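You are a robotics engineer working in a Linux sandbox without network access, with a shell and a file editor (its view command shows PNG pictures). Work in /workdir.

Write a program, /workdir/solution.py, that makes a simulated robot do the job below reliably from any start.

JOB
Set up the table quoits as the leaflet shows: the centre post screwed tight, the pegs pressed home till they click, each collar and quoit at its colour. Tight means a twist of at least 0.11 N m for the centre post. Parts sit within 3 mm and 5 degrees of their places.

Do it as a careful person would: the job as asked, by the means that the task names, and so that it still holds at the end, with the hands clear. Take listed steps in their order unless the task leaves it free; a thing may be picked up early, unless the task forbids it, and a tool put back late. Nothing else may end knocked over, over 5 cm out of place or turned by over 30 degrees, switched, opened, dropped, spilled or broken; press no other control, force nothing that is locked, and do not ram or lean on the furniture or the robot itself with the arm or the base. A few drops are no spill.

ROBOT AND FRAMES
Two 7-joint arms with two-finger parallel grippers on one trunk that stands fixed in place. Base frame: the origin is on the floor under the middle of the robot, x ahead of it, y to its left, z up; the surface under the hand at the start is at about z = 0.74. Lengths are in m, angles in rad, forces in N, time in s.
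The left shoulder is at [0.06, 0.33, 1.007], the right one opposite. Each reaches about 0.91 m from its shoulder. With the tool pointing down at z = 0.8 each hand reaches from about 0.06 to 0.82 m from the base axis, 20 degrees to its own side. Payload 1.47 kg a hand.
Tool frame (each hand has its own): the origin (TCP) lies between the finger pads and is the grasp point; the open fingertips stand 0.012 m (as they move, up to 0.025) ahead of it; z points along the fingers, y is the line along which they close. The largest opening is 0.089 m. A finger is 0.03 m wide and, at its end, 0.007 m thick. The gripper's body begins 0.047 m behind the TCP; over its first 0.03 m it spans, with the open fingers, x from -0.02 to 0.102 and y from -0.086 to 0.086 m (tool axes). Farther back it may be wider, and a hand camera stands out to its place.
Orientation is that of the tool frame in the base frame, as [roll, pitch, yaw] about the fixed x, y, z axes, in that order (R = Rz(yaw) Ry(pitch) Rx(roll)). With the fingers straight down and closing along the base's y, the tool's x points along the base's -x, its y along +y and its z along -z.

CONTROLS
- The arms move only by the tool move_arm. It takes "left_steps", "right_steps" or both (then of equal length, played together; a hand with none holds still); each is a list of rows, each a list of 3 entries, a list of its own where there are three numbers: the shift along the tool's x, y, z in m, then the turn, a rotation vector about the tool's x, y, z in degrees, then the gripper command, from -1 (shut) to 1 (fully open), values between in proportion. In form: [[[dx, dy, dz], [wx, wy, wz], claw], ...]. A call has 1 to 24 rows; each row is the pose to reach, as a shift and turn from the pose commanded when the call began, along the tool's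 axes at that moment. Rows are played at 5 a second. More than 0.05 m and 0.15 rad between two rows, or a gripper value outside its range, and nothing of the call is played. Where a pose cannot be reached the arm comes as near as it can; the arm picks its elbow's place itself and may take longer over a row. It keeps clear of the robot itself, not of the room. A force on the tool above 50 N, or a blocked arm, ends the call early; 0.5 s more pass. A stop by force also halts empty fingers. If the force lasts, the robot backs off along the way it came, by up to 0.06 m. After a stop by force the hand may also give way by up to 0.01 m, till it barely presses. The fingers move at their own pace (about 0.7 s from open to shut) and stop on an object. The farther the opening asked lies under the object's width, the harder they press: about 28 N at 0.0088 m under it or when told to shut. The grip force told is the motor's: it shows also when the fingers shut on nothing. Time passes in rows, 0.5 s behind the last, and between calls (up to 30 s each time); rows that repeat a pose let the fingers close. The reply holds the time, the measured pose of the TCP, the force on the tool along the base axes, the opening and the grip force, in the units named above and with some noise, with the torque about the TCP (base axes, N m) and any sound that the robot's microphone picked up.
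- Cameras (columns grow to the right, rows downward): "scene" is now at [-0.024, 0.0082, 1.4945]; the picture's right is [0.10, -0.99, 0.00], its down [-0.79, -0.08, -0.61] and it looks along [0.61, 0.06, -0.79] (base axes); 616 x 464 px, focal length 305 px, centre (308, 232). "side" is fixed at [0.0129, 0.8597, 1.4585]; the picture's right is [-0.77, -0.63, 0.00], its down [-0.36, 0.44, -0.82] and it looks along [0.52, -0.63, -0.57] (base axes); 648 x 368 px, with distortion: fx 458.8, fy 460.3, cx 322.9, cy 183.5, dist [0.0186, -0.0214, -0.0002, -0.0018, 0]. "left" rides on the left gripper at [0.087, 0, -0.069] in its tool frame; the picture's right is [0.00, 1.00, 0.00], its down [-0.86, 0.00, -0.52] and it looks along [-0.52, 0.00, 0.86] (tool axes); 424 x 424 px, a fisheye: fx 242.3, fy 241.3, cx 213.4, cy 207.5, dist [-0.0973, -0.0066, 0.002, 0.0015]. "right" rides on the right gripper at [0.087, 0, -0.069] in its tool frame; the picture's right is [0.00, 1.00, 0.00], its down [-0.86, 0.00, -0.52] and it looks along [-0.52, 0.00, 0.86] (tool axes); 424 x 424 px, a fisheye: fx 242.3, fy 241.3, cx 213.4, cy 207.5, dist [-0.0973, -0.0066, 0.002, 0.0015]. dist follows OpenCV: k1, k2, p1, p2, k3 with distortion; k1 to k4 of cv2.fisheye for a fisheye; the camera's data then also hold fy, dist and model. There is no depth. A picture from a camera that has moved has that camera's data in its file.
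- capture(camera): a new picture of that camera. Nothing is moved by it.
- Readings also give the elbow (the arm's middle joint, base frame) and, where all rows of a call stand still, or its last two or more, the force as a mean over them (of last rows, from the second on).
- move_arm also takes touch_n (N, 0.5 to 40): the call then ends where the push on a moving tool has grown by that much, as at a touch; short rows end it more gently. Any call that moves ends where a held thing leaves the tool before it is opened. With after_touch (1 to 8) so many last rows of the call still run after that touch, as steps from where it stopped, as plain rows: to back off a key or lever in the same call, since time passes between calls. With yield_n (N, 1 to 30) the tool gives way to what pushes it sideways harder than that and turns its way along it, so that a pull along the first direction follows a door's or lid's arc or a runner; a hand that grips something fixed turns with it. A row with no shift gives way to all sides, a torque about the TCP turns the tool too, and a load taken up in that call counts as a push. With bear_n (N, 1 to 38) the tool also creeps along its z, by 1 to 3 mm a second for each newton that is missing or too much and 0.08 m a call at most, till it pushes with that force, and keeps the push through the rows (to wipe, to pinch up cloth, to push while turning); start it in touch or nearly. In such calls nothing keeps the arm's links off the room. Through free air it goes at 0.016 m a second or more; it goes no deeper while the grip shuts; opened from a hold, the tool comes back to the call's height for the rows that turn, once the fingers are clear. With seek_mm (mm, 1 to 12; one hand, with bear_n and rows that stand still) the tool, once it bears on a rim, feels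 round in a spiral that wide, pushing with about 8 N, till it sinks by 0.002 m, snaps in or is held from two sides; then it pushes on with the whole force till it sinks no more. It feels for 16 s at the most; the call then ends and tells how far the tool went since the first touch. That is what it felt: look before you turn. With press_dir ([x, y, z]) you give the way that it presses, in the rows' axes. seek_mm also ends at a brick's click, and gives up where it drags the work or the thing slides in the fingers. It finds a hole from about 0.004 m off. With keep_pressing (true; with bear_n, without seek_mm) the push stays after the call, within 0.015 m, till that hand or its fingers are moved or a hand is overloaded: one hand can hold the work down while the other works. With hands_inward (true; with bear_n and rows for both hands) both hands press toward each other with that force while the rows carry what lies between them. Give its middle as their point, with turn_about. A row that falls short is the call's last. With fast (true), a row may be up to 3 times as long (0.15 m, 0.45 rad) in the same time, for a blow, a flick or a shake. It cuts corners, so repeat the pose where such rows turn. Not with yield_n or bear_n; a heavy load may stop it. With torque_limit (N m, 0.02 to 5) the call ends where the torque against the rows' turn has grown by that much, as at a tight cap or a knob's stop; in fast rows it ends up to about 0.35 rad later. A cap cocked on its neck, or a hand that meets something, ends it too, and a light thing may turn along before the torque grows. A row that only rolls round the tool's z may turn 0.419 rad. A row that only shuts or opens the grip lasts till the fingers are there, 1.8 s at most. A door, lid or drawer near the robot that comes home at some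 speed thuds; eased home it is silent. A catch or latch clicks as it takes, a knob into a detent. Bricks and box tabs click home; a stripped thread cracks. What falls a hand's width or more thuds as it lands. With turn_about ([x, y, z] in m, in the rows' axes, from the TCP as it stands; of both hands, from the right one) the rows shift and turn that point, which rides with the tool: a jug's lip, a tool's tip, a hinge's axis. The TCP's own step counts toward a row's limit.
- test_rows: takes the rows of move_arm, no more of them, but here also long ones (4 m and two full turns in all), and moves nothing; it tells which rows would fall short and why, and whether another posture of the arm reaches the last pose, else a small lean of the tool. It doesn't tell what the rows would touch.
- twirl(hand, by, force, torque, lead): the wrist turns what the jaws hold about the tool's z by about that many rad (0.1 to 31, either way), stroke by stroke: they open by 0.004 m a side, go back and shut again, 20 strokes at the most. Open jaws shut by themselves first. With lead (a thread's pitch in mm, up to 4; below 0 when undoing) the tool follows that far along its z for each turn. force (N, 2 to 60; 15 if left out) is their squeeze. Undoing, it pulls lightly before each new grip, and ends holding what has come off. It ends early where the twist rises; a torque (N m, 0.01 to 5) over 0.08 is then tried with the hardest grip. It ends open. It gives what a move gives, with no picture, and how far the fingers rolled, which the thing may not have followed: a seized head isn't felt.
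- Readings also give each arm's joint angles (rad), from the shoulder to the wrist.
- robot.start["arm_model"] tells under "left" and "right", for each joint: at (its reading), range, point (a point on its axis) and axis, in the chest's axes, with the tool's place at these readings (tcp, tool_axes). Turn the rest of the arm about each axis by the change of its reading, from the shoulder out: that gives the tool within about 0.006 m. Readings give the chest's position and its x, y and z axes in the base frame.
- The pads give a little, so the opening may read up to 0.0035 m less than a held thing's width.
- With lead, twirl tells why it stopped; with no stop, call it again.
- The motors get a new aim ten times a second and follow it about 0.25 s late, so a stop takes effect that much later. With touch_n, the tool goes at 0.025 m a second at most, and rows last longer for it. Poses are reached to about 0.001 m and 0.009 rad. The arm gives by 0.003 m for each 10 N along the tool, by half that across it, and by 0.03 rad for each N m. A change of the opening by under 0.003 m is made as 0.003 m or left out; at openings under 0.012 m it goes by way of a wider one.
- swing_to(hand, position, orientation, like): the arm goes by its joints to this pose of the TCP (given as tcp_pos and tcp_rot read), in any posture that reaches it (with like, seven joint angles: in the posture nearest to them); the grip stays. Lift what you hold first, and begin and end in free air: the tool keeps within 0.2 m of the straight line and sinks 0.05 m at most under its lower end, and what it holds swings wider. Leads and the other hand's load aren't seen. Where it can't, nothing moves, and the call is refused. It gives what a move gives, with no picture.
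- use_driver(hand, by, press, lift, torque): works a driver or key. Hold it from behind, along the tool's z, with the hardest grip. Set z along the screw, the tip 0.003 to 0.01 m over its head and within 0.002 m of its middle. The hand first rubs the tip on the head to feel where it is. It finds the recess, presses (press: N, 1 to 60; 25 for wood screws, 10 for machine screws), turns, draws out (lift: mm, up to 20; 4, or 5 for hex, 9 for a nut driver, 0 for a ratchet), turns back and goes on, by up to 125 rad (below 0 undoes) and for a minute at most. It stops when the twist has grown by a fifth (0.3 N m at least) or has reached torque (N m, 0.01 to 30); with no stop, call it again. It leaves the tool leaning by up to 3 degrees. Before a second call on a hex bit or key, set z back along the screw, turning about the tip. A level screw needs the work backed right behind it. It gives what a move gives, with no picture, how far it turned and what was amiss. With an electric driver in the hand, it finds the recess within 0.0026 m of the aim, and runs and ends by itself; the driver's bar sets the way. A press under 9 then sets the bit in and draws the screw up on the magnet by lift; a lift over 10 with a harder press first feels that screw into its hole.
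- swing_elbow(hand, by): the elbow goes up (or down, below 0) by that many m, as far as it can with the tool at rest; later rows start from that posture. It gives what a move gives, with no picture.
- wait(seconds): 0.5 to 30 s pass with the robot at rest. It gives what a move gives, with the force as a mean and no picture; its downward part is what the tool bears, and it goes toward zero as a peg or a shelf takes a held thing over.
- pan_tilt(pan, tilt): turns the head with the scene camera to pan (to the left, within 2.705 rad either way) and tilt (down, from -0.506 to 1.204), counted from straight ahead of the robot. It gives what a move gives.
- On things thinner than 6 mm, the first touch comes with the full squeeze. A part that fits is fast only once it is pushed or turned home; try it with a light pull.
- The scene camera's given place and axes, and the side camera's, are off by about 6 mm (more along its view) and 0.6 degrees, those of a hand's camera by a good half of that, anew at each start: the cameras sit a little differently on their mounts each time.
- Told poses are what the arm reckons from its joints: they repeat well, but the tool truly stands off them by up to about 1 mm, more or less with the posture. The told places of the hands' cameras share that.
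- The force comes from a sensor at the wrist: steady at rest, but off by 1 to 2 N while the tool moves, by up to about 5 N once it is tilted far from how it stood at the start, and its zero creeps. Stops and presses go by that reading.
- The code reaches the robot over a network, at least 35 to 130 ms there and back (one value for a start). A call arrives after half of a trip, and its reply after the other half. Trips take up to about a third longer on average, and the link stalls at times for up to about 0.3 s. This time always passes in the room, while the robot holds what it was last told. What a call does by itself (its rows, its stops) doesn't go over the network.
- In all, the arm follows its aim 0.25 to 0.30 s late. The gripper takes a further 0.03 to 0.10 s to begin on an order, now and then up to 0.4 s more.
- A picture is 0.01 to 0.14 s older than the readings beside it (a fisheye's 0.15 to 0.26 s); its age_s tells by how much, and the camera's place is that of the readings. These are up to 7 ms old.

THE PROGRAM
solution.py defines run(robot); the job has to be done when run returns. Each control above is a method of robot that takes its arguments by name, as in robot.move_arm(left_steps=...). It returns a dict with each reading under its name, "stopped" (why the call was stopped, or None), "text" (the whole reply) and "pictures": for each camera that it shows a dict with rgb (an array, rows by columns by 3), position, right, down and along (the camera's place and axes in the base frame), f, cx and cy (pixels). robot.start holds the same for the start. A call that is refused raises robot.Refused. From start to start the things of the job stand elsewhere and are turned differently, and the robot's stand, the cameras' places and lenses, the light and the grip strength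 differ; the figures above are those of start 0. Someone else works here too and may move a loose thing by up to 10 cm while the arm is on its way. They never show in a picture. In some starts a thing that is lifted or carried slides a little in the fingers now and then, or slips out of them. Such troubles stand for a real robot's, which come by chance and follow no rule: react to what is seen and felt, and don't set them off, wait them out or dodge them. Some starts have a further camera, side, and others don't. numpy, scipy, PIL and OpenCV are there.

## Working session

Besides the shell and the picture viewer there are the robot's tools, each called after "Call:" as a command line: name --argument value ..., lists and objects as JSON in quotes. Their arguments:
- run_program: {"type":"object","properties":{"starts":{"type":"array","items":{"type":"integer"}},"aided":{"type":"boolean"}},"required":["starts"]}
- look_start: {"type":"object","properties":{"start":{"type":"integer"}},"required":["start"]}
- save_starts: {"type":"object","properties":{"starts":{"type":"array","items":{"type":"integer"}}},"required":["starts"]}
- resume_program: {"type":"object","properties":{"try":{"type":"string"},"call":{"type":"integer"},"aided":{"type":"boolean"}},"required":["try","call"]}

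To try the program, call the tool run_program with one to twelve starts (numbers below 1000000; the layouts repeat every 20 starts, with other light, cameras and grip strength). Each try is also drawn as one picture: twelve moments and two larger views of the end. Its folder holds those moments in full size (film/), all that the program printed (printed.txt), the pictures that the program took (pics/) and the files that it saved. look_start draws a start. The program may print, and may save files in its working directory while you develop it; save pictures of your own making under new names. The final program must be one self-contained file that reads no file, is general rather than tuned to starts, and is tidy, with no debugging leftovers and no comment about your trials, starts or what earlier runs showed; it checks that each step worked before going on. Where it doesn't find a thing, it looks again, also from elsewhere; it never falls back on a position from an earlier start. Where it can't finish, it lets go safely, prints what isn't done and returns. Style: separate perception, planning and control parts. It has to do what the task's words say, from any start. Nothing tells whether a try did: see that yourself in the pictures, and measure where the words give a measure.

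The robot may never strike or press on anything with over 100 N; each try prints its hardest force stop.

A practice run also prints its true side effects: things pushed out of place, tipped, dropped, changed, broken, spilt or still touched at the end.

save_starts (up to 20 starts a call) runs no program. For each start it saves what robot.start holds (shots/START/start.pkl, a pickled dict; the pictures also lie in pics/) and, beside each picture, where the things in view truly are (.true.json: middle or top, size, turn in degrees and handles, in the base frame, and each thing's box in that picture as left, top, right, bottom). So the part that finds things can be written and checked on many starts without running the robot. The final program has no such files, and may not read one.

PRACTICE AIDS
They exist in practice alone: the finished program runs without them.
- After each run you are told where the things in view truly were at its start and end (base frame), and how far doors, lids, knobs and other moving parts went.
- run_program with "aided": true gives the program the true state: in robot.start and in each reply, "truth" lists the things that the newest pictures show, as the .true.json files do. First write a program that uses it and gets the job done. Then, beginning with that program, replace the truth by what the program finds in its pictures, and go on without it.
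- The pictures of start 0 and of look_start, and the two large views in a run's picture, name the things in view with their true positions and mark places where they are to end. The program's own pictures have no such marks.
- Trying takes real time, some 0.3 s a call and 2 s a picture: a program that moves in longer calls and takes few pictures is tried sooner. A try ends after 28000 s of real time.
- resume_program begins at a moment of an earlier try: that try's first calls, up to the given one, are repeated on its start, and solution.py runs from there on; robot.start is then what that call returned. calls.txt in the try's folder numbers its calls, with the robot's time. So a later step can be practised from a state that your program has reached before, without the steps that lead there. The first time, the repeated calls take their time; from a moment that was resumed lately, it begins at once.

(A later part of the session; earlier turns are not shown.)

View /workdir/pics/all0.png

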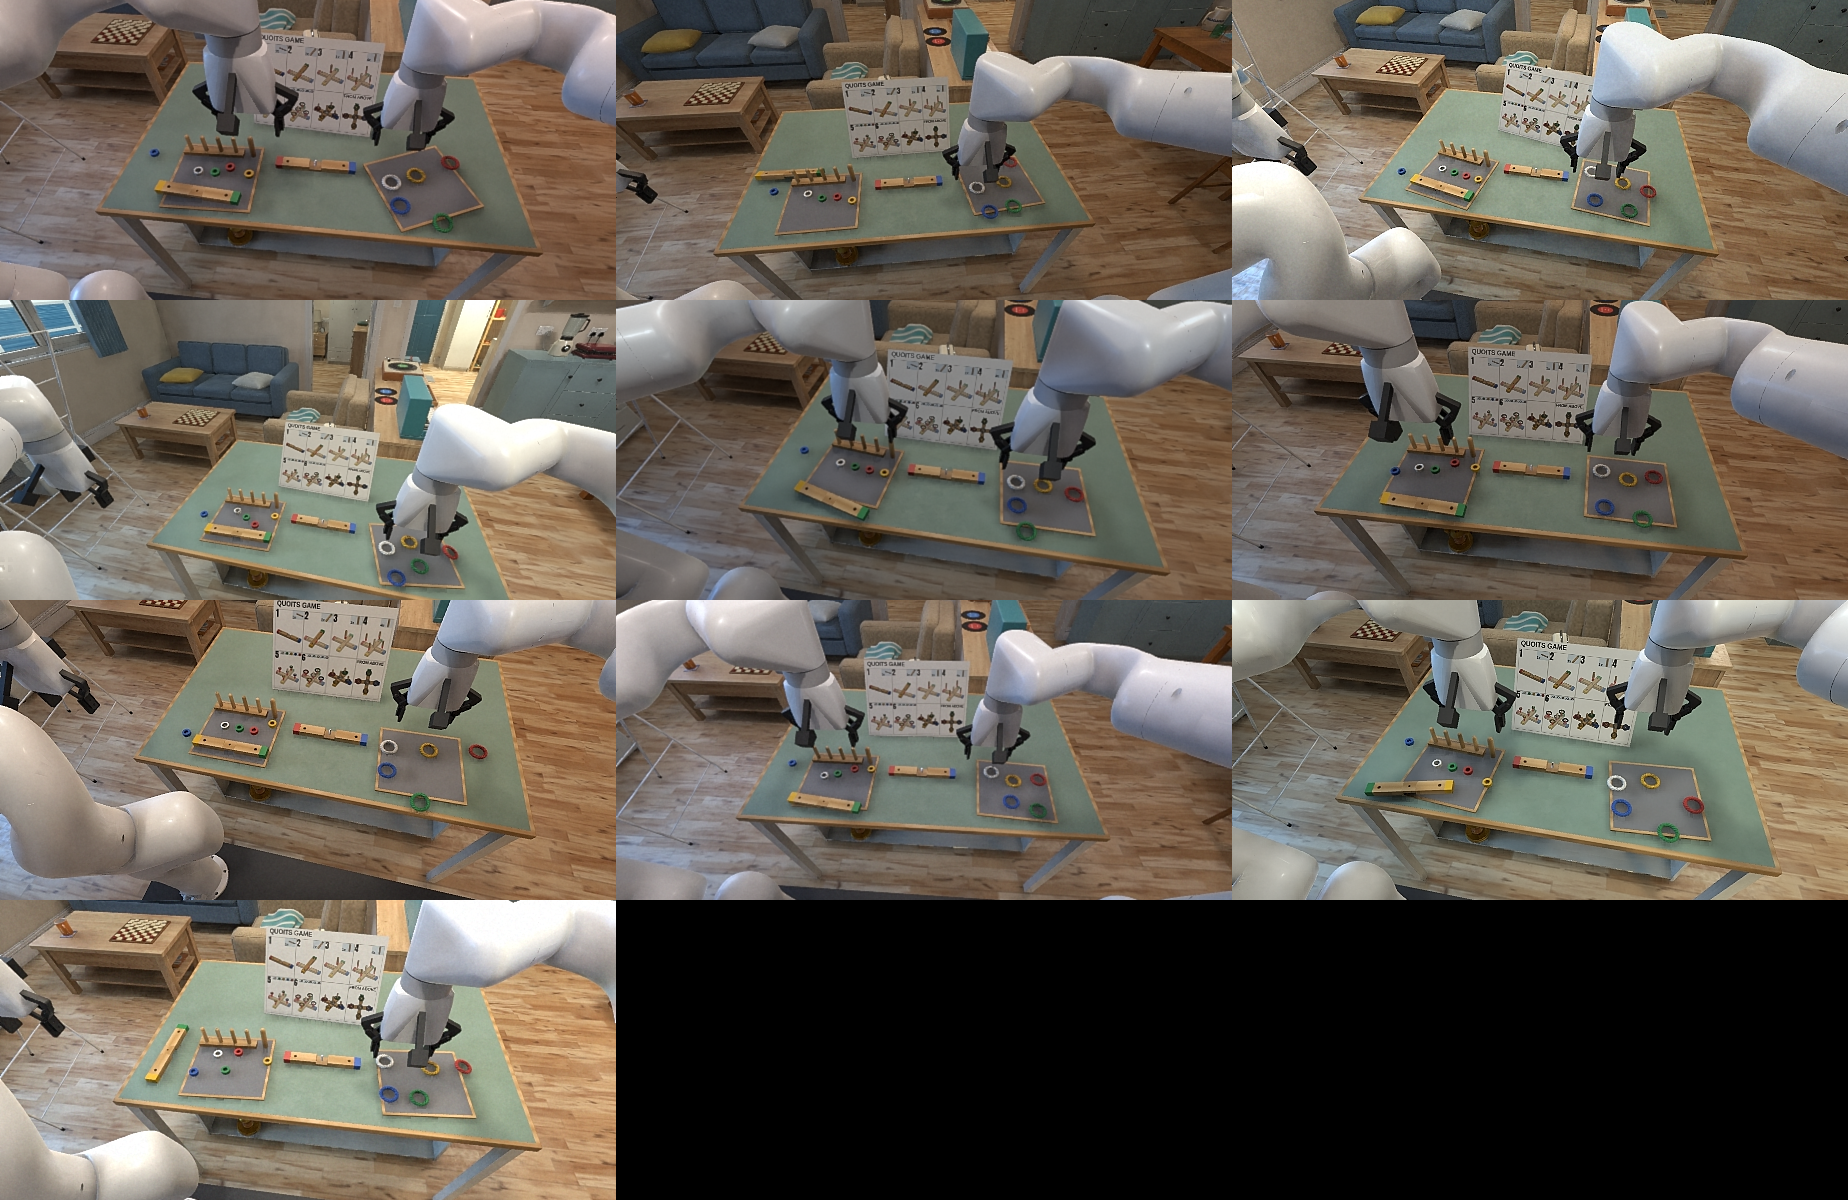

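```bash
cd /workdir; cat > geo.py <<'E'
import numpy as np, cv2, json, pickle
from PIL import Image
def load(path):
    p=json.load(open(path[:-4]+'.json'))
    for k in ('position','right','down','along'): p[k]=np.array(p[k])
    p['rgb']=np.array(Image.open(path).convert('RGB'))
    return p
def project(p,X):
    X=np.asarray(X,float); d=X-p['position']
    x,y,z=d@p['right'],d@p['down'],d@p['along']
    fy=p.get('fy',p['f']); m=p.get('model')
    if m=='fisheye':
        r=np.hypot(x,y)+1e-12; th=np.arctan2(r,z); k=p['dist']; t2=th*th
        td=th*(1+t2*(k[0]+t2*(k[1]+t2*(k[2]+t2*k[3]))))
        a,b=x*td/r,y*td/r
    else:
        a,b=x/z,y/z
        if m=='radial':
            k1,k2,p1,p2,k3=p['dist']; r2=a*a+b*b; g=1+r2*(k1+r2*(k2+r2*k3))
            a,b=a*g+2*p1*a*b+p2*(r2+2*a*a), b*g+p1*(r2+2*b*b)+2*p2*a*b
    return np.stack([p['cx']+p['f']*a,p['cy']+fy*b],-1)
def ray(p,uv):
    uv=np.asarray(uv,float); fy=p.get('fy',p['f'])
    a=(uv[...,0]-p['cx'])/p['f']; b=(uv[...,1]-p['cy'])/fy
    if p.get('model')=='fisheye':
        td=np.hypot(a,b)+1e-12; th=td.copy(); k=p['dist']
        for _ in range(20):
            t2=th*th; th=td/(1+t2*(k[0]+t2*(k[1]+t2*(k[2]+t2*k[3]))))
        x,y,z=a/td*np.sin(th),b/td*np.sin(th),np.cos(th)
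    else: x,y,z=a,b,np.ones_like(a)
    d=x[...,None]*p['right']+y[...,None]*p['down']+z[...,None]*p['along']
    return d/np.linalg.norm(d,axis=-1,keepdims=True)
def hit(p,uv,z):
    d=ray(p,uv); t=(z-p['position'][2])/d[...,2]
    return p['position']+t[...,None]*d
def tri(obs):
    A=np.zeros((3,3));b=np.zeros(3)
    for p,uv in obs:
        d=ray(p,uv);M=np.eye(3)-np.outer(d,d);A+=M;b+=M@p['position']
    return np.linalg.solve(A,b)
def ortho(p,o,ex,ey,w,h,res,interp=cv2.INTER_CUBIC):
    u,v=np.meshgrid((np.arange(w)-w/2+.5)*res,(np.arange(h)-h/2+.5)*res)
    X=np.asarray(o)+u[...,None]*np.asarray(ex)+v[...,None]*np.asarray(ey)
    uv=project(p,X).astype(np.float32)
    return cv2.remap(p['rgb'],uv[...,0],uv[...,1],interp)
E
python3 -c "
from geo import *
sc=load('shots/0/pics/000_scene.png'); sd=load('shots/0/pics/000_side.png')
print(tri([(sc,(384,92)),(sd,(300,52))]))
print(hit(sd,(222,202),0.74),hit(sd,(338,158),0.74))
for s in (1,3,6):
  sc=load(f'shots/{s}/pics/000_scene.png')
  print(s, [hit(sc,u,0.74) for u in {1:[(234,207),(334,203)],3:[(279,243),(369,251)],6:[(276,141),(384,151)]}[s]])
"
```

```text
[ 0.91339246 -0.12946322  1.00490407]
[0.81133788 0.29505664 0.74      ] [ 0.71076529 -0.0639964   0.74      ]
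1 [array([0.82732193, 0.24748555, 0.74      ]), array([ 0.81895985, -0.18691329,  0.74      ])]
3 [array([0.79166266, 0.32867555, 0.74      ]), array([ 0.82498363, -0.07865024,  0.74      ])]
6 [array([0.79563517, 0.34449695, 0.74      ]), array([ 0.83791545, -0.0795779 ,  0.74      ])]
```

```bash
cd /workdir; cat > base.py <<'E'
import numpy as np, cv2
from scipy.spatial.transform import Rotation as Rot
def down(yaw=0.0,pitch=0.0):
    return (Rot.from_euler('z',yaw)*Rot.from_euler('y',-pitch)).as_matrix()@np.diag([-1.,1,-1])
class Bot:
    def __init__(s,robot):
        s.r=robot; s.last=robot.start; s.claw={'left':1.,'right':1.}
    def pose(s,h):
        return np.array(s.last[h+'_tcp_pos']),Rot.from_euler('xyz',s.last[h+'_tcp_rot']).as_matrix()
    def call(s,name,**k):
        r=getattr(s.r,name)(**k)
        if 'left_tcp_pos' in r: s.last=r
        return r
    def go(s,h,p,R=None,claw=None,step=0.04,show=False,**k):
        for _ in range(4):
            p0,R0=s.pose(h)
            if R is None: R=R0
            if claw is not None: s.claw[h]=claw
            d=R0.T@(np.array(p)-p0); w=Rot.from_matrix(R0.T@R).as_rotvec()
            n=max(1,int(np.ceil(max(np.linalg.norm(d)/step,np.linalg.norm(w)/0.14))))
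            rows=[[list(map(float,d*i/n)),list(map(float,np.degrees(w)*i/n)),s.claw[h]] for i in range(1,min(n,24)+1)]
            r=s.call('move_arm',**{h+'_steps':rows},**k)
            if show: print(r['text'])
            if r['stopped']: print('STOP',r['stopped'])
            if n<=24: break
        p1,R1=s.pose(h)
        print(h,'go',np.round(p,4),'err',np.round(p1-p,4),np.round(Rot.from_matrix(R1@R.T).as_rotvec(),3),'t',r['t'],list(r.get('pictures',{})))
        return r
E
cat base.py > solution.py; cat >> solution.py <<'E'
def run(robot):
    b=Bot(robot)
    b.go('left',[0.40,0.45,1.05],down(),show=True)
    r=b.call('capture',camera='scene'); print(r['text'])
    R=down(0,0.64)
    cam=R@np.array([0.087,0,-0.069]); al=R@np.array([-0.52,0,0.86])
    for y in (0.0,0.1,0.2):
        for (x,z) in ((0.875,0.93),(0.825,0.81)):
            b.go('right',np.array([x,y,z])-0.2*al-cam,R)
            b.call('capture',camera='right')
    b.go('right',[0.5,0.05,0.98],down())
    b.go('right',[0.605,0.05,0.85],down())
    b.call('capture',camera='right')
    b.go('right',[0.605,0.05,0.81],down())
    b.call('capture',camera='right')
    b.go('right',[0.55,-0.25,0.9],down())
    b.call('capture',camera='right')
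    b.go('left',[0.6,0.36,0.9],down())
    b.call('capture',camera='left')
    b.go('left',[0.6,0.29,0.86],down())
    b.call('capture',camera='left')
    b.go('left',[0.46,0.39,0.86],down())
    b.call('capture',camera='left')
E
```

```text
(no output)
```

Call:
run_program --starts '[0]'

```text
start 0: the program ran to its end; ended at 26 s after 27 calls; force stops 0; side effects: none; picture: runs/003_start0/film.png
truly, at the start (base frame, m): lower cross bar middle [0.605, 0.05, 0.757], turned -90.0 degrees; upper cross bar middle [0.455, 0.388, 0.758], turned -94.0 degrees; red collar middle [0.564, 0.319, 0.754], turned -171.0 degrees; red quoit middle [0.658, -0.381, 0.753], turned -100.0 degrees; blue collar middle [0.607, 0.594, 0.746], turned -118.0 degrees; blue quoit middle [0.475, -0.209, 0.753], turned -51.0 degrees; yellow collar middle [0.543, 0.254, 0.754], turned -88.0 degrees; yellow quoit middle [0.592, -0.266, 0.753], turned -66.0 degrees; green collar middle [0.54, 0.362, 0.754], turned -88.0 degrees; green quoit middle [0.43, -0.323, 0.751], turned -94.0 degrees; white collar middle [0.538, 0.416, 0.754], turned -88.0 degrees; white quoit middle [0.557, -0.188, 0.753], turned -66.0 degrees; centre post middle [0.627, 0.259, 0.79], turned -88.0 degrees; peg middle [0.622, 0.464, 0.788], turned -88.0 degrees; peg middle [0.623, 0.414, 0.788], turned -88.0 degrees; peg middle [0.625, 0.364, 0.788], turned -88.0 degrees
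truly, at the end (base frame, m): lower cross bar middle [0.605, 0.05, 0.757], turned -90.0 degrees; upper cross bar middle [0.455, 0.388, 0.758], turned -94.0 degrees; red collar middle [0.564, 0.319, 0.754], turned -171.0 degrees; red quoit middle [0.658, -0.381, 0.753], turned -100.0 degrees; blue collar middle [0.607, 0.594, 0.746], turned -118.0 degrees; blue quoit middle [0.475, -0.209, 0.753], turned -51.0 degrees; yellow collar middle [0.543, 0.254, 0.754], turned -88.0 degrees; yellow quoit middle [0.592, -0.266, 0.753], turned -66.0 degrees; green collar middle [0.54, 0.362, 0.754], turned -88.0 degrees; green quoit middle [0.43, -0.323, 0.751], turned -94.0 degrees; white collar middle [0.538, 0.416, 0.754], turned -88.0 degrees; white quoit middle [0.557, -0.188, 0.753], turned -66.0 degrees; centre post middle [0.627, 0.259, 0.79], turned -88.0 degrees; peg middle [0.622, 0.464, 0.788], turned -88.0 degrees; peg middle [0.623, 0.414, 0.788], turned -88.0 degrees; peg middle [0.625, 0.364, 0.788], turned -88.0 degrees
t: 2.2
left_tcp_pos: [0.4, 0.4506, 1.0496]
left_tcp_rot: [-3.138, -0.003, -3.141]
left_force: [0.0, 0.1, 0.3]
left_torque: [-0.02, 0.0, 0.0]
left_gripper_width: 0.0888
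left_gripper_force: 0.0
left_joint angles: [0.93, -0.791, -0.89, 2.152, -0.581, 1.56, -2.918]
left_elbow: [-0.018, 0.503, 1.2371]
right_tcp_pos: [0.4424, -0.1375, 1.0459]
right_tcp_rot: [3.14, 0.0, 3.14]
right_force: [0.3, 0.0, -0.1]
right_torque: [0.01, 0.04, 0.01]
right_gripper_width: 0.0888
right_gripper_force: 0.0
right_joint angles: [1.049, -0.206, -0.529, 2.002, -0.105, 1.318, -2.583]
right_elbow: [0.075, -0.3569, 1.3031]
left joints allow a turn about the tool's z of: [0.873, -6.283]
chest position: [0.0001, -0.0001, 1.0071]
chest axes: [[1.0, 0.0, -0.0001], [0.0, 1.0, 0.0], [0.0001, 0.0, 1.0]]
head pan, tilt: [0.105, 0.913]
left go [0.4  0.45 1.05] err [ 0.      0.0006 -0.0004] [-0.004  0.003  0.001] t 2.2 []
taken
right go [0.7999 0.     1.0025] err [-0.0002  0.0004 -0.0001] [-0.001  0.003 -0.002] t 4.9 []
right go [0.7499 0.     0.8825] err [ 0.0003 -0.0007  0.0007] [ 0.    -0.001 -0.001] t 6.5 []
right go [0.7999 0.1    1.0025] err [-0.0151 -0.0275 -0.0336] [0.004 0.    0.005] t 8.1 []
right go [0.7499 0.1    0.8825] err [ 0.0004 -0.0004  0.0007] [-0.007 -0.002 -0.006] t 9.5 []
right go [0.7999 0.2    1.0025] err [-0.0404 -0.0797 -0.0942] [-0.004 -0.002 -0.003] t 10.6 []
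right go [0.7499 0.2    0.8825] err [ 0.0083 -0.0781  0.0246] [ 0.004 -0.002 -0.002] t 11.6 []
right go [0.5  0.05 0.98] err [ 0.0002 -0.0005  0.0012] [-0.006 -0.002  0.006] t 13.9 []
right go [0.605 0.05  0.85 ] err [-0.0003 -0.0001 -0.0003] [-0.     0.002 -0.002] t 16.3 []
right go [0.605 0.05  0.81 ] err [ 0.0001 -0.0004 -0.0009] [-0.002  0.004 -0.004] t 17.3 []
right go [ 0.55 -0.25  0.9 ] err [ 0.0002  0.0017 -0.0017] [ 0.004 -0.003  0.001] t 20.3 []
left go [0.6  0.36 0.9 ] err [ 0.0001 -0.0001  0.0001] [ 0.002 -0.    -0.   ] t 22.6 []
left go [0.6  0.29 0.86] err [ 0.0005 -0.0002  0.0001] [ 0.002 -0.002  0.001] t 23.9 []
left go [0.46 0.39 0.86] err [-0.0005  0.0003 -0.0005] [ 0.001 -0.003  0.001] t 25.7 []
```

```bash
cd /workdir; ls runs/003_start0 runs/003_start0/pics; cat runs/003_start0/calls.txt | head -8; cat > mont.py <<'E'
import sys
from PIL import Image, ImageDraw
def mont(files,out,cols=3,scale=1.0,crop=None):
    ims=[Image.open(f).convert('RGB') if isinstance(f,str) else Image.fromarray(f) for f in files]
    if crop: ims=[i.crop(crop) for i in ims]
    ims=[i.resize((int(i.width*scale),int(i.height*scale)),Image.LANCZOS) for i in ims]
    w=max(i.width for i in ims);h=max(i.height for i in ims)
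    W=Image.new('RGB',(w*min(cols,len(ims)),h*((len(ims)+cols-1)//cols)))
    for k,i in enumerate(ims):
        if isinstance(files[k],str): ImageDraw.Draw(i).text((2,2),files[k].split('/')[-1],fill=(255,255,0))
        W.paste(i,((k%cols)*w,(k//cols)*h))
    W.save(out)
if __name__=='__main__':
    mont(sys.argv[4:],sys.argv[1],int(sys.argv[2]),float(sys.argv[3]))
E
python3 mont.py pics/m.png 2 2 $(ls runs/003_start0/pics/*right.png | sed -n 2,5p)
```

```text
runs/003_start0:
calls.txt
film
film.png
pics
printed.txt
solution.py

runs/003_start0/pics:
000_left.json
000_left.png
000_right.json
000_right.png
000_scene.json
000_scene.png
000_side.json
000_side.png
002_scene.json
002_scene.png
004_right.json
004_right.png
006_right.json
006_right.png
009_right.json
009_right.png
011_right.json
011_right.png
013_right.json
013_right.png
015_right.json
015_right.png
019_right.json
019_right.png
021_right.json
021_right.png
024_right.json
024_right.png
026_left.json
026_left.png
028_left.json
028_left.png
031_left.json
031_left.png
1 2.2 s move_arm
2 2.2 s capture
3 4.9 s move_arm
4 5.0 s capture
5 6.5 s move_arm
6 6.6 s capture
7 8.1 s move_arm
8 8.1 s capture
```

View /workdir/pics/m.png

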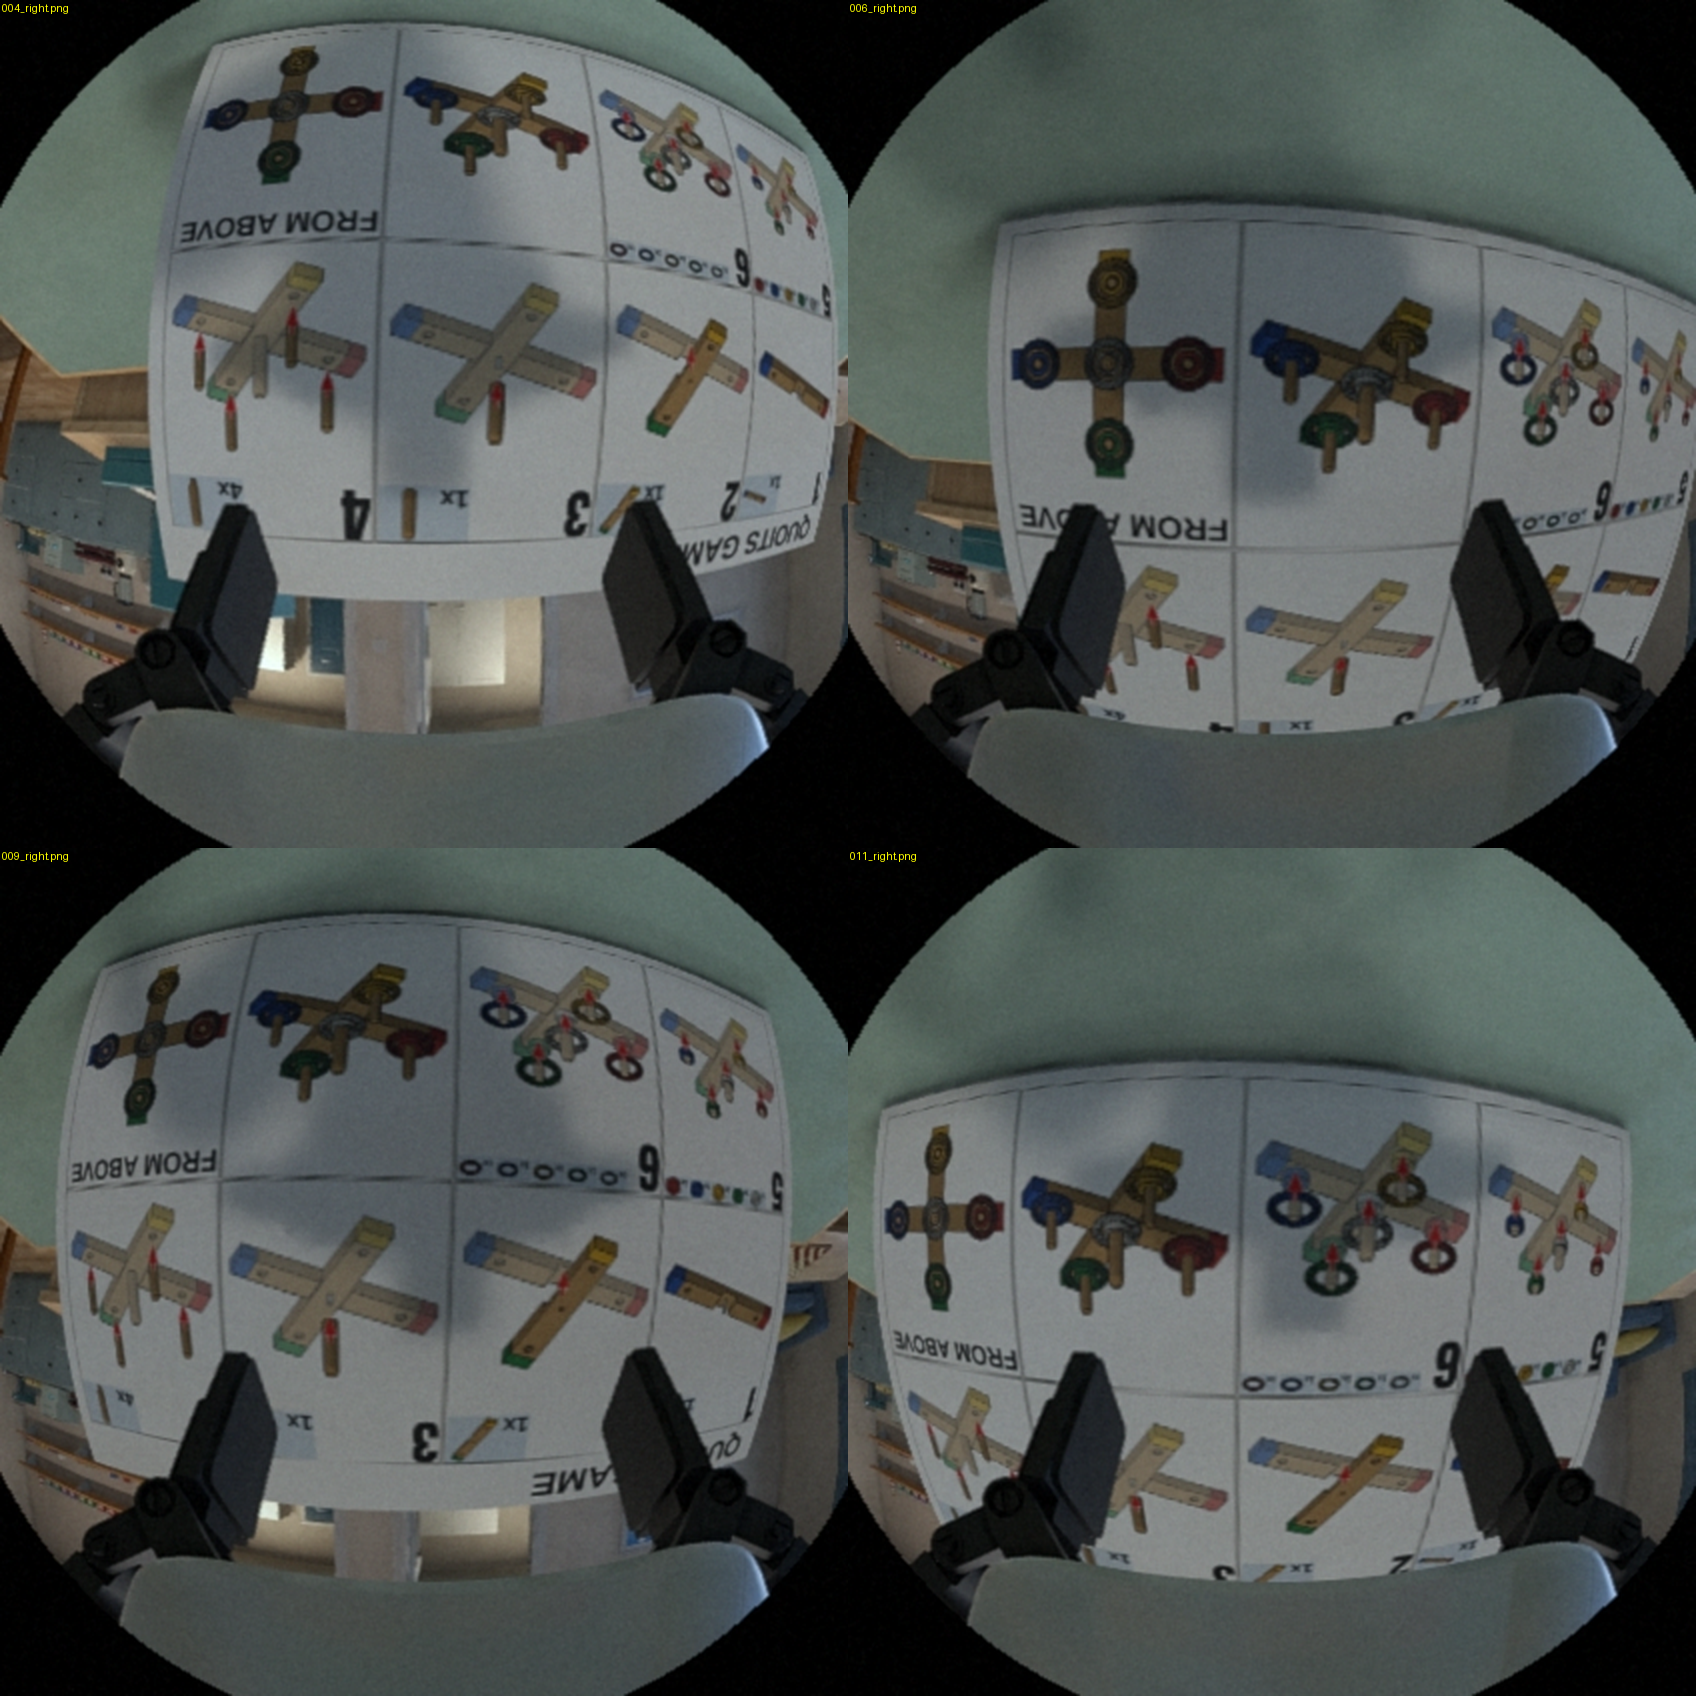

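```bash
cd /workdir; P=runs/003_start0/pics; python3 mont.py pics/m.png 2 1.8 $P/021_right.png $P/024_right.png $P/028_left.png $P/031_left.png
```

```text
(no output)
```

View /workdir/pics/m.png

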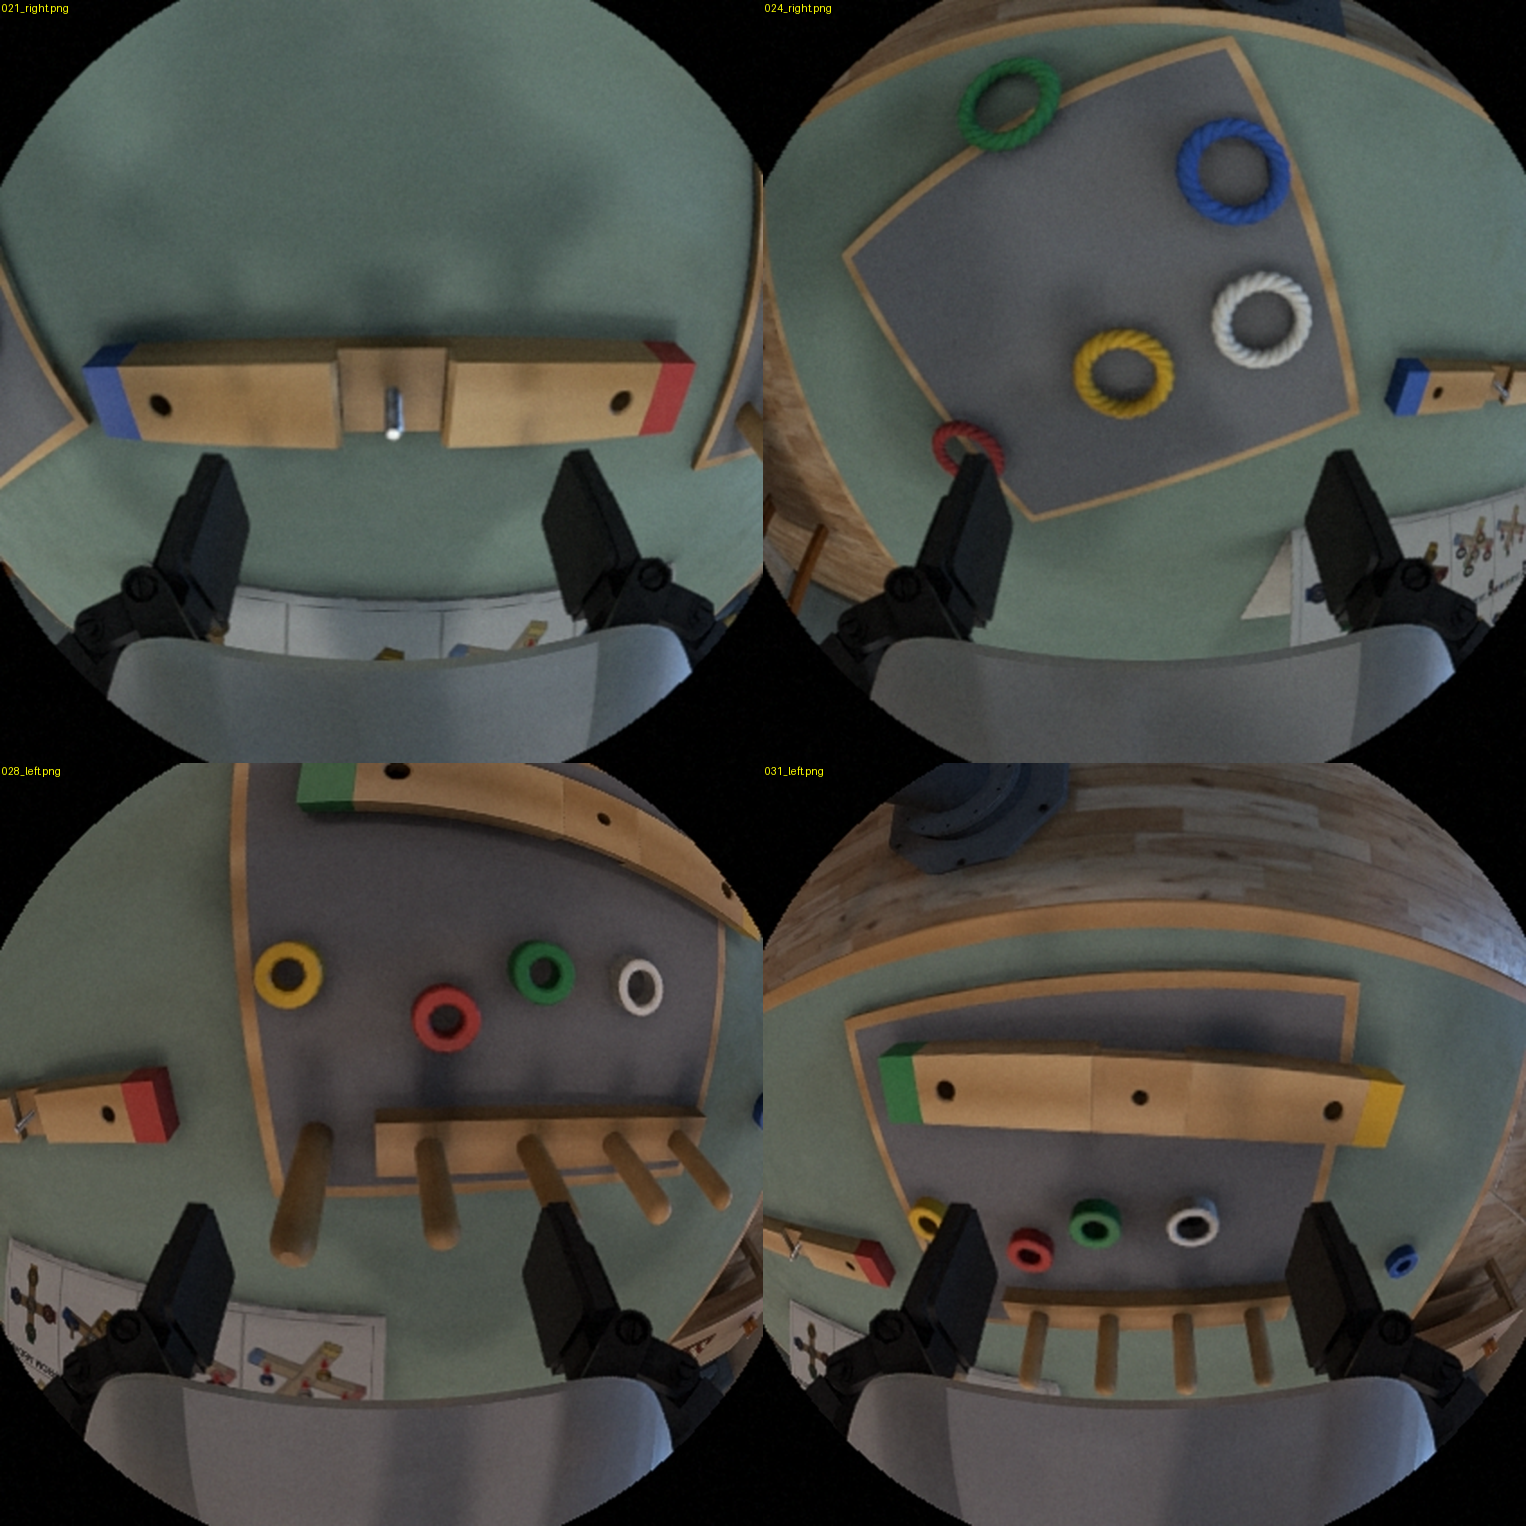

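```bash
cd /workdir; cat > base.py <<'E'
import numpy as np, cv2
from scipy.spatial.transform import Rotation as Rot
np.set_printoptions(precision=4,suppress=True,linewidth=200)
SH={'left':np.array([0.06,0.33,1.007]),'right':np.array([0.06,-0.33,1.007])}
def wrap(a): return (a+np.pi)%(2*np.pi)-np.pi
def att(h,tilt=0.0,toward=None):
    toward=h if toward is None else toward
    return np.array([h,tilt*np.sin(toward),-tilt*np.cos(toward)])
def mat(a):
    return (Rot.from_rotvec([a[1],a[2],0])*Rot.from_euler('z',a[0])).as_matrix()@np.diag([1.,-1,-1])
def unmat(R,near):
    z=R[:,2]; ax=np.cross([0,0,-1],z); s=np.linalg.norm(ax); v=ax/max(s,1e-9)*np.arctan2(s,-z[2])
    x=Rot.from_rotvec(-v).apply(R[:,0]); h=np.arctan2(x[1],x[0])
    return np.array([near+wrap(h-near),v[0],v[1]])
class Bot:
    def __init__(s,robot):
        s.r=robot; s.last=robot.start; s.claw={h:1. for h in SH}
        for h in SH:
            if s.last[h+'_gripper_force']>5: s.claw[h]=-1.
            else: s.claw[h]=min(1,s.last[h+'_gripper_width']/0.0888*2-1)
    def pose(s,h):
        return np.array(s.last[h+'_tcp_pos']),Rot.from_euler('xyz',s.last[h+'_tcp_rot']).as_matrix()
    def att(s,h):
        p,R=s.pose(h); d=p-SH[h]; q=s.last[h+'_joint angles'][6]*(1 if h=='left' else -1)
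        return unmat(R,np.arctan2(d[1],d[0])+q)
    def call(s,name,**k):
        r=getattr(s.r,name)(**k)
        if 'left_tcp_pos' in r: s.last=r
        return r
    def info(s,h,tag=''):
        r=s.last
        print(tag,h,'t',r['t'],'p',r[h+'_tcp_pos'],'a',s.att(h),'F',r[h+'_force'],'T',r[h+'_torque'],'w',r[h+'_gripper_width'],r[h+'_gripper_force'],'stop',r['stopped'],
          [l for l in r['text'].split('\n') if not l.startswith(('t:','left_','right_','chest','head','left joints','right joints'))])
    def grip(s,h,w,n=1):
        s.claw[h]=float(np.clip(w/0.0888*2-1,-1,1))
        return s.call('move_arm',**{h+'_steps':[[[0,0,0],[0,0,0],s.claw[h]]]*n})
    def rel(s,h,d,n=1,hold=0,w=(0,0,0),**k):
        p0,R0=s.pose(h); d=R0.T@np.array(d,float); w=R0.T@np.array(w,float)
        rows=[[list(map(float,d*min(i,n)/n)),list(map(float,np.degrees(w)*min(i,n)/n)),s.claw[h]] for i in range(1,n+1+hold)]
        return s.call('move_arm',**{h+'_steps':rows},**k)
    def go(s,h,p,a=None,w=None,step=0.04,hold=0,quiet=True,**k):
        p=np.array(p,float)
        for _ in range(4):
            p0,R0=s.pose(h); a0=s.att(h)
            if a is None: a=a0
            if w is not None: s.claw[h]=float(np.clip(w/0.0888*2-1,-1,1))
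            n=max(1,int(np.ceil(max(np.linalg.norm(p-p0)/step,np.linalg.norm(a-a0)/0.14))))
            m=min(n,20)
            rows=[[list(map(float,R0.T@(p-p0)*i/n)),list(map(float,np.degrees(Rot.from_matrix(R0.T@mat(a0+(a-a0)*i/n)).as_rotvec()))),s.claw[h]] for i in range(1,m+1)]
            r=s.call('move_arm',**{h+'_steps':rows+[rows[-1]]*hold},**k)
            if r['stopped']: print('STOP',r['stopped']); break
            if n<=20: break
        p1,R1=s.pose(h)
        if not quiet or np.linalg.norm(p1-p)>0.003: print(h,'go',p,'err',(p1-p)*1000,np.round(Rot.from_matrix(R1@mat(a).T).as_rotvec(),3),'t',r['t'],r[h+'_joint angles'])
        return r
    def shot(s,c):
        r=s.call('capture',camera=c); return r['pictures'][c]
E
cat base.py > solution.py; cat >> solution.py <<'E'
def run(robot):
    import pickle
    b=Bot(robot); log=[]
    def shot(h):
        p=b.shot(h); log.append((h,{k:v for k,v in b.last.items() if k!='pictures'},p))
    C=np.array([0.605,0.05,0.76])
    b.go('left',[0.40,0.45,1.05],att(0),quiet=False)
    b.go('right',[0.40,-0.4,1.05],att(0),quiet=False)
    for h,home,az in (('left',[0.4,0.45,1.0],-0.4),('right',[0.4,-0.4,1.0],0.5)):
        for hd,t,d in ((0,0.54,0.2),(0,0.54,0.14),(0.9,0.4,0.16),(1.57,0,0.16),(0,0,0.15),(-0.9,0.4,0.16),(-1.57,0,0.16),(-2.5,0,0.16)):
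            a=att(az+hd,t); R=mat(a)
            p=C-d*R@np.array([-0.52,0,0.86])-R@np.array([0.087,0,-0.069])
            p[2]=max(p[2],0.815)
            b.go(h,p,a,hold=1,quiet=False); shot(h)
        b.go(h,[0.5,0.05,0.9],att(0))
        for i in range(4):
            b.go(h,[0.5,0.05,0.9],att(0),quiet=False)
        for w in (0.0888,0.06,0.04,0.03,0.015,0.0):
            b.go(h,[0.5,0.05,0.78],att(0),w=w); b.grip(h,w); shot(h)
            if h=='left':
                b.rel(h,[0,0,-0.035],n=18,touch_n=3); b.info(h,'touch')
                b.rel(h,[0,0,0.02])
        if h=='right':
            b.go(h,[0.55,-0.05,0.775],att(0)); b.rel(h,[0.045,0,0],n=10,touch_n=5); b.info(h,'push')
            b.rel(h,[-0.02,0,0])
        b.go(h,[0.5,0.05,0.95],att(0),w=0.0888); b.go(h,home,att(0))
    pickle.dump(log,open('log.pkl','wb'))
E
```

```text
(no output)
```

Call:
run_program --starts '[0]'

```text
start 0: the program ran to its end; ended at 129 s after 102 calls; force stops 0; side effects: none; picture: runs/004_start0/film.png
truly, at the start (base frame, m): lower cross bar middle [0.605, 0.05, 0.757], turned -90.0 degrees; upper cross bar middle [0.455, 0.388, 0.758], turned -94.0 degrees; red collar middle [0.564, 0.319, 0.754], turned -171.0 degrees; red quoit middle [0.658, -0.381, 0.753], turned -100.0 degrees; blue collar middle [0.607, 0.594, 0.746], turned -118.0 degrees; blue quoit middle [0.475, -0.209, 0.753], turned -51.0 degrees; yellow collar middle [0.543, 0.254, 0.754], turned -88.0 degrees; yellow quoit middle [0.592, -0.266, 0.753], turned -66.0 degrees; green collar middle [0.54, 0.362, 0.754], turned -88.0 degrees; green quoit middle [0.43, -0.323, 0.751], turned -94.0 degrees; white collar middle [0.538, 0.416, 0.754], turned -88.0 degrees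; white quoit middle [0.557, -0.188, 0.753], turned -66.0 degrees; centre post middle [0.627, 0.259, 0.79], turned -88.0 degrees; peg middle [0.622, 0.464, 0.788], turned -88.0 degrees; peg middle [0.623, 0.414, 0.788], turned -88.0 degrees; peg middle [0.625, 0.364, 0.788], turned -88.0 degrees
truly, at the end (base frame, m): lower cross bar middle [0.616, 0.051, 0.757], turned -84.0 degrees; upper cross bar middle [0.455, 0.388, 0.758], turned -94.0 degrees; red collar middle [0.564, 0.319, 0.754], turned -171.0 degrees; red quoit middle [0.658, -0.381, 0.753], turned -100.0 degrees; blue collar middle [0.607, 0.594, 0.746], turned -118.0 degrees; blue quoit middle [0.475, -0.209, 0.753], turned -51.0 degrees; yellow collar middle [0.543, 0.254, 0.754], turned -88.0 degrees; yellow quoit middle [0.592, -0.266, 0.753], turned -66.0 degrees; green collar middle [0.54, 0.362, 0.754], turned -88.0 degrees; green quoit middle [0.43, -0.323, 0.751], turned -94.0 degrees; white collar middle [0.538, 0.416, 0.754], turned -88.0 degrees; white quoit middle [0.557, -0.188, 0.753], turned -66.0 degrees; centre post middle [0.627, 0.259, 0.79], turned -88.0 degrees; peg middle [0.622, 0.464, 0.788], turned -88.0 degrees; peg middle [0.623, 0.414, 0.788], turned -88.0 degrees; peg middle [0.625, 0.364, 0.788], turned -88.0 degrees
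ch as was asked; the commanded pose now lies on the row's line, as far along as the tool got ["stopped in row 10 (left hand): the force on the tool changed by as much as was asked; the commanded pose now lies on the row's line, as far along as the tool got"]
touch left t 74.3 p [0.4999, 0.0492, 0.7639] a [ 0.004  -0.0016 -0.002 ] F [0.0, -0.3, 0.5] T [0.05, 0.01, 0.0] w 0.0 22.9 stop stopped in row 10 (left hand): the force on the tool changed by as much as was asked; the commanded pose now lies on the row's line, as far along as the tool got ["stopped in row 10 (left hand): the force on the tool changed by as much as was asked; the commanded pose now lies on the row's line, as far along as the tool got"]
right go [0.5713 0.0316 0.8571] err [-0.2228  0.7979 -0.2843] [0.001 0.002 0.002] t 82.9 [0.7, 0.412, -0.094, 2.072, -0.187, 0.126, 0.3]
right go [0.5711 0.0315 0.815 ] err [ 0.48   -1.1913  0.4   ] [ 0.001  0.002 -0.   ] t 84.1 [0.714, 0.506, -0.119, 2.075, -0.195, 0.026, 0.319]
right go [0.5999 0.0202 0.8217] err [-0.1646  0.1745  0.195 ] [ 0.002  0.    -0.002] t 86.6 [-0.042, 0.714, 0.639, 1.742, -0.134, 0.56, -0.873]
right go [0.6068 0.0467 0.8286] err [-0.1192 -0.1637 -0.5   ] [-0.001  0.     0.001] t 88.6 [0.269, 0.89, 0.532, 1.232, -0.452, 1.134, -1.244]
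right go [0.5971 0.0457 0.82  ] err [-0.2018  0.1148 -0.3   ] [-0.006 -0.003 -0.004] t 91.8 [0.449, 0.81, 0.241, 1.309, -0.209, 1.049, 0.227]
right go [0.5772 0.0618 0.8217] err [0.4291 0.2341 0.595 ] [ 0.006 -0.002  0.003] t 94.2 [0.848, 0.663, -0.136, 1.613, -0.415, 0.738, 1.436]
right go [0.6032 0.0533 0.8286] err [ 0.0245 -0.1334 -0.3   ] [-0.003  0.005 -0.001] t 96.3 [0.644, 0.827, -0.047, 1.23, 0.04, 1.089, 1.665]
right go [0.6066 0.0535 0.8286] err [-0.3814 -0.0553  0.1   ] [ 0.001 -0.002  0.003] t 98.5 [0.752, 0.841, -0.22, 1.222, 0.183, 1.094, 2.517]
right go [0.5  0.05 0.9 ] err [-0.5  1.  -1.1] [ 0.002 -0.    -0.002] t 102.9 [0.599, 0.436, 0.138, 1.665, -0.066, 1.044, 0.759]
right go [0.5  0.05 0.9 ] err [ 1.1 -0.3  0.5] [ 0.002 -0.    -0.003] t 103.7 [0.595, 0.435, 0.138, 1.663, -0.066, 1.047, 0.756]
right go [0.5  0.05 0.9 ] err [-0.1  0.3 -0.3] [-0.008 -0.002  0.005] t 104.5 [0.6, 0.436, 0.138, 1.66, -0.073, 1.052, 0.756]
right go [0.5  0.05 0.9 ] err [-0.2  0.1  0.7] [ 0.002 -0.002 -0.003] t 105.2 [0.597, 0.431, 0.138, 1.667, -0.066, 1.045, 0.757]
push right t 123.0 p [0.5943, -0.0502, 0.7751] a [ 0.002  -0.0016  0.002 ] F [0.0, -0.3, -0.2] T [0.04, 0.0, 0.0] w 0.0 22.5 stop None []
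```

```bash
cd /workdir; cut -c1-150 runs/004_start0/printed.txt | head -24; ls runs/004_start0; python3 -c "
import pickle
from mont import mont
L=pickle.load(open('runs/004_start0/log.pkl','rb'))
mont([L[i][2]['rgb'] for i in (1,3,8,10,12,13)],'pics/m.png',3,1.2)
"
```

```text
left go [0.4  0.45 1.05] err [-0.4  0.1 -0.3] [ 0.002  0.009 -0.005] t 5.7 [0.143, -0.436, -0.389, 2.19, -0.169, 1.37, -0.183]
right go [ 0.4  -0.4   1.05] err [ 0.8 -0.7  0.1] [ 0.002  0.002 -0.002] t 11.6 [0.234, -0.48, -0.349, 2.227, -0.161, 1.372, -0.045]
left go [0.5697 0.0649 0.8571] err [1.7457 0.4561 1.1157] [ 0.001 -0.005  0.004] t 14.9 [0.606, 0.281, -0.141, 2.281, -0.159, 0.04, 0.239]
left go [0.5694 0.065  0.815 ] err [-0.0415 -0.0339  0.    ] [-0.003  0.001  0.002] t 16.2 [0.609, 0.389, -0.147, 2.285, -0.155, -0.066, 0.25]
left go [0.5785 0.0355 0.8217] err [ 0.2154 -0.2146  0.195 ] [ 0.003  0.004 -0.002] t 18.6 [1.237, 0.627, -0.7, 1.887, 0.038, 0.588, 1.138]
left go [0.6035 0.0465 0.8286] err [-0.5174  0.1989 -0.1   ] [-0.003 -0.006 -0.001] t 20.6 [0.927, 0.705, -0.574, 1.569, 0.433, 0.991, 1.395]
left go [0.5967 0.0535 0.82  ] err [-0.0105 -0.0048  0.1   ] [-0.001  0.002  0.   ] t 23.9 [0.707, 0.63, -0.284, 1.621, 0.211, 0.922, -0.054]
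left go [0.5969 0.0791 0.8217] err [ 0.5822  0.1869 -0.505 ] [ 0.003 -0.003  0.001] t 26.3 [0.257, 0.469, 0.122, 1.941, 0.517, 0.55, -1.36]
left go [0.6065 0.0535 0.8286] err [-0.077   0.1988  0.7   ] [0.    0.006 0.001] t 28.4 [0.469, 0.627, -0.003, 1.569, 0.005, 0.951, -1.504]
left go [0.6087 0.0509 0.8286] err [ 0.0104 -0.1091 -0.3   ] [-0.003 -0.005 -0.001] t 30.6 [0.321, 0.641, 0.188, 1.562, -0.136, 0.948, -2.349]
left go [0.5  0.05 0.9 ] err [-0.2 -0.6  0.4] [-0.001  0.    -0.003] t 36.8 [0.782, 0.244, -0.23, 1.939, 0.066, 0.965, 0.517]
left go [0.5  0.05 0.9 ] err [-0.3  0.6 -0.6] [0.002 0.    0.005] t 37.6 [0.782, 0.244, -0.232, 1.943, 0.068, 0.962, 0.524]
left go [0.5  0.05 0.9 ] err [-0.1 -0.6  0.6] [-0.     0.    -0.004] t 38.3 [0.782, 0.244, -0.23, 1.939, 0.066, 0.965, 0.517]
left go [0.5  0.05 0.9 ] err [ 0.4  1.1 -0.5] [0.002 0.002 0.002] t 39.1 [0.78, 0.246, -0.232, 1.941, 0.068, 0.963, 0.518]
touch left t 45.1 p [0.5001, 0.0488, 0.7523] a [ 0.004  -0.0056  0.004 ] F [0.0, -0.2, 0.7] T [0.04, 0.02, 0.01] w 0.0888 0.0 stop stopped in row 16 (
touch left t 51.0 p [0.5009, 0.0498, 0.7609] a [-0.006   0.0036 -0.004 ] F [-0.2, 0.3, 0.7] T [-0.01, -0.03, 0.01] w 0.0601 0.0 stop stopped in row 12
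touch left t 58.1 p [0.5001, 0.0497, 0.764] a [0.003  0.0016 0.003 ] F [-0.1, -0.1, 0.2] T [0.03, -0.02, 0.0] w 0.0399 0.0 stop stopped in row 10 (lef
touch left t 63.7 p [0.501, 0.0496, 0.7647] a [0.004  0.0006 0.    ] F [0.0, -0.1, 0.3] T [0.02, 0.01, 0.0] w 0.03 0.0 stop stopped in row 11 (left ha
touch left t 69.3 p [0.5007, 0.0492, 0.7649] a [-0.005  -0.0016  0.    ] F [-0.1, 0.1, 0.6] T [0.01, 0.01, 0.01] w 0.0147 0.3 stop stopped in row 10 (
touch left t 74.3 p [0.4999, 0.0492, 0.7639] a [ 0.004  -0.0016 -0.002 ] F [0.0, -0.3, 0.5] T [0.05, 0.01, 0.0] w 0.0 22.9 stop stopped in row 10 (lef
right go [0.5713 0.0316 0.8571] err [-0.2228  0.7979 -0.2843] [0.001 0.002 0.002] t 82.9 [0.7, 0.412, -0.094, 2.072, -0.187, 0.126, 0.3]
right go [0.5711 0.0315 0.815 ] err [ 0.48   -1.1913  0.4   ] [ 0.001  0.002 -0.   ] t 84.1 [0.714, 0.506, -0.119, 2.075, -0.195, 0.026, 0.319]
right go [0.5999 0.0202 0.8217] err [-0.1646  0.1745  0.195 ] [ 0.002  0.    -0.002] t 86.6 [-0.042, 0.714, 0.639, 1.742, -0.134, 0.56, -0.873]
right go [0.6068 0.0467 0.8286] err [-0.1192 -0.1637 -0.5   ] [-0.001  0.     0.001] t 88.6 [0.269, 0.89, 0.532, 1.232, -0.452, 1.134, -1.244]
calls.txt
film
film.png
log.pkl
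pics
printed.txt
solution.py
```

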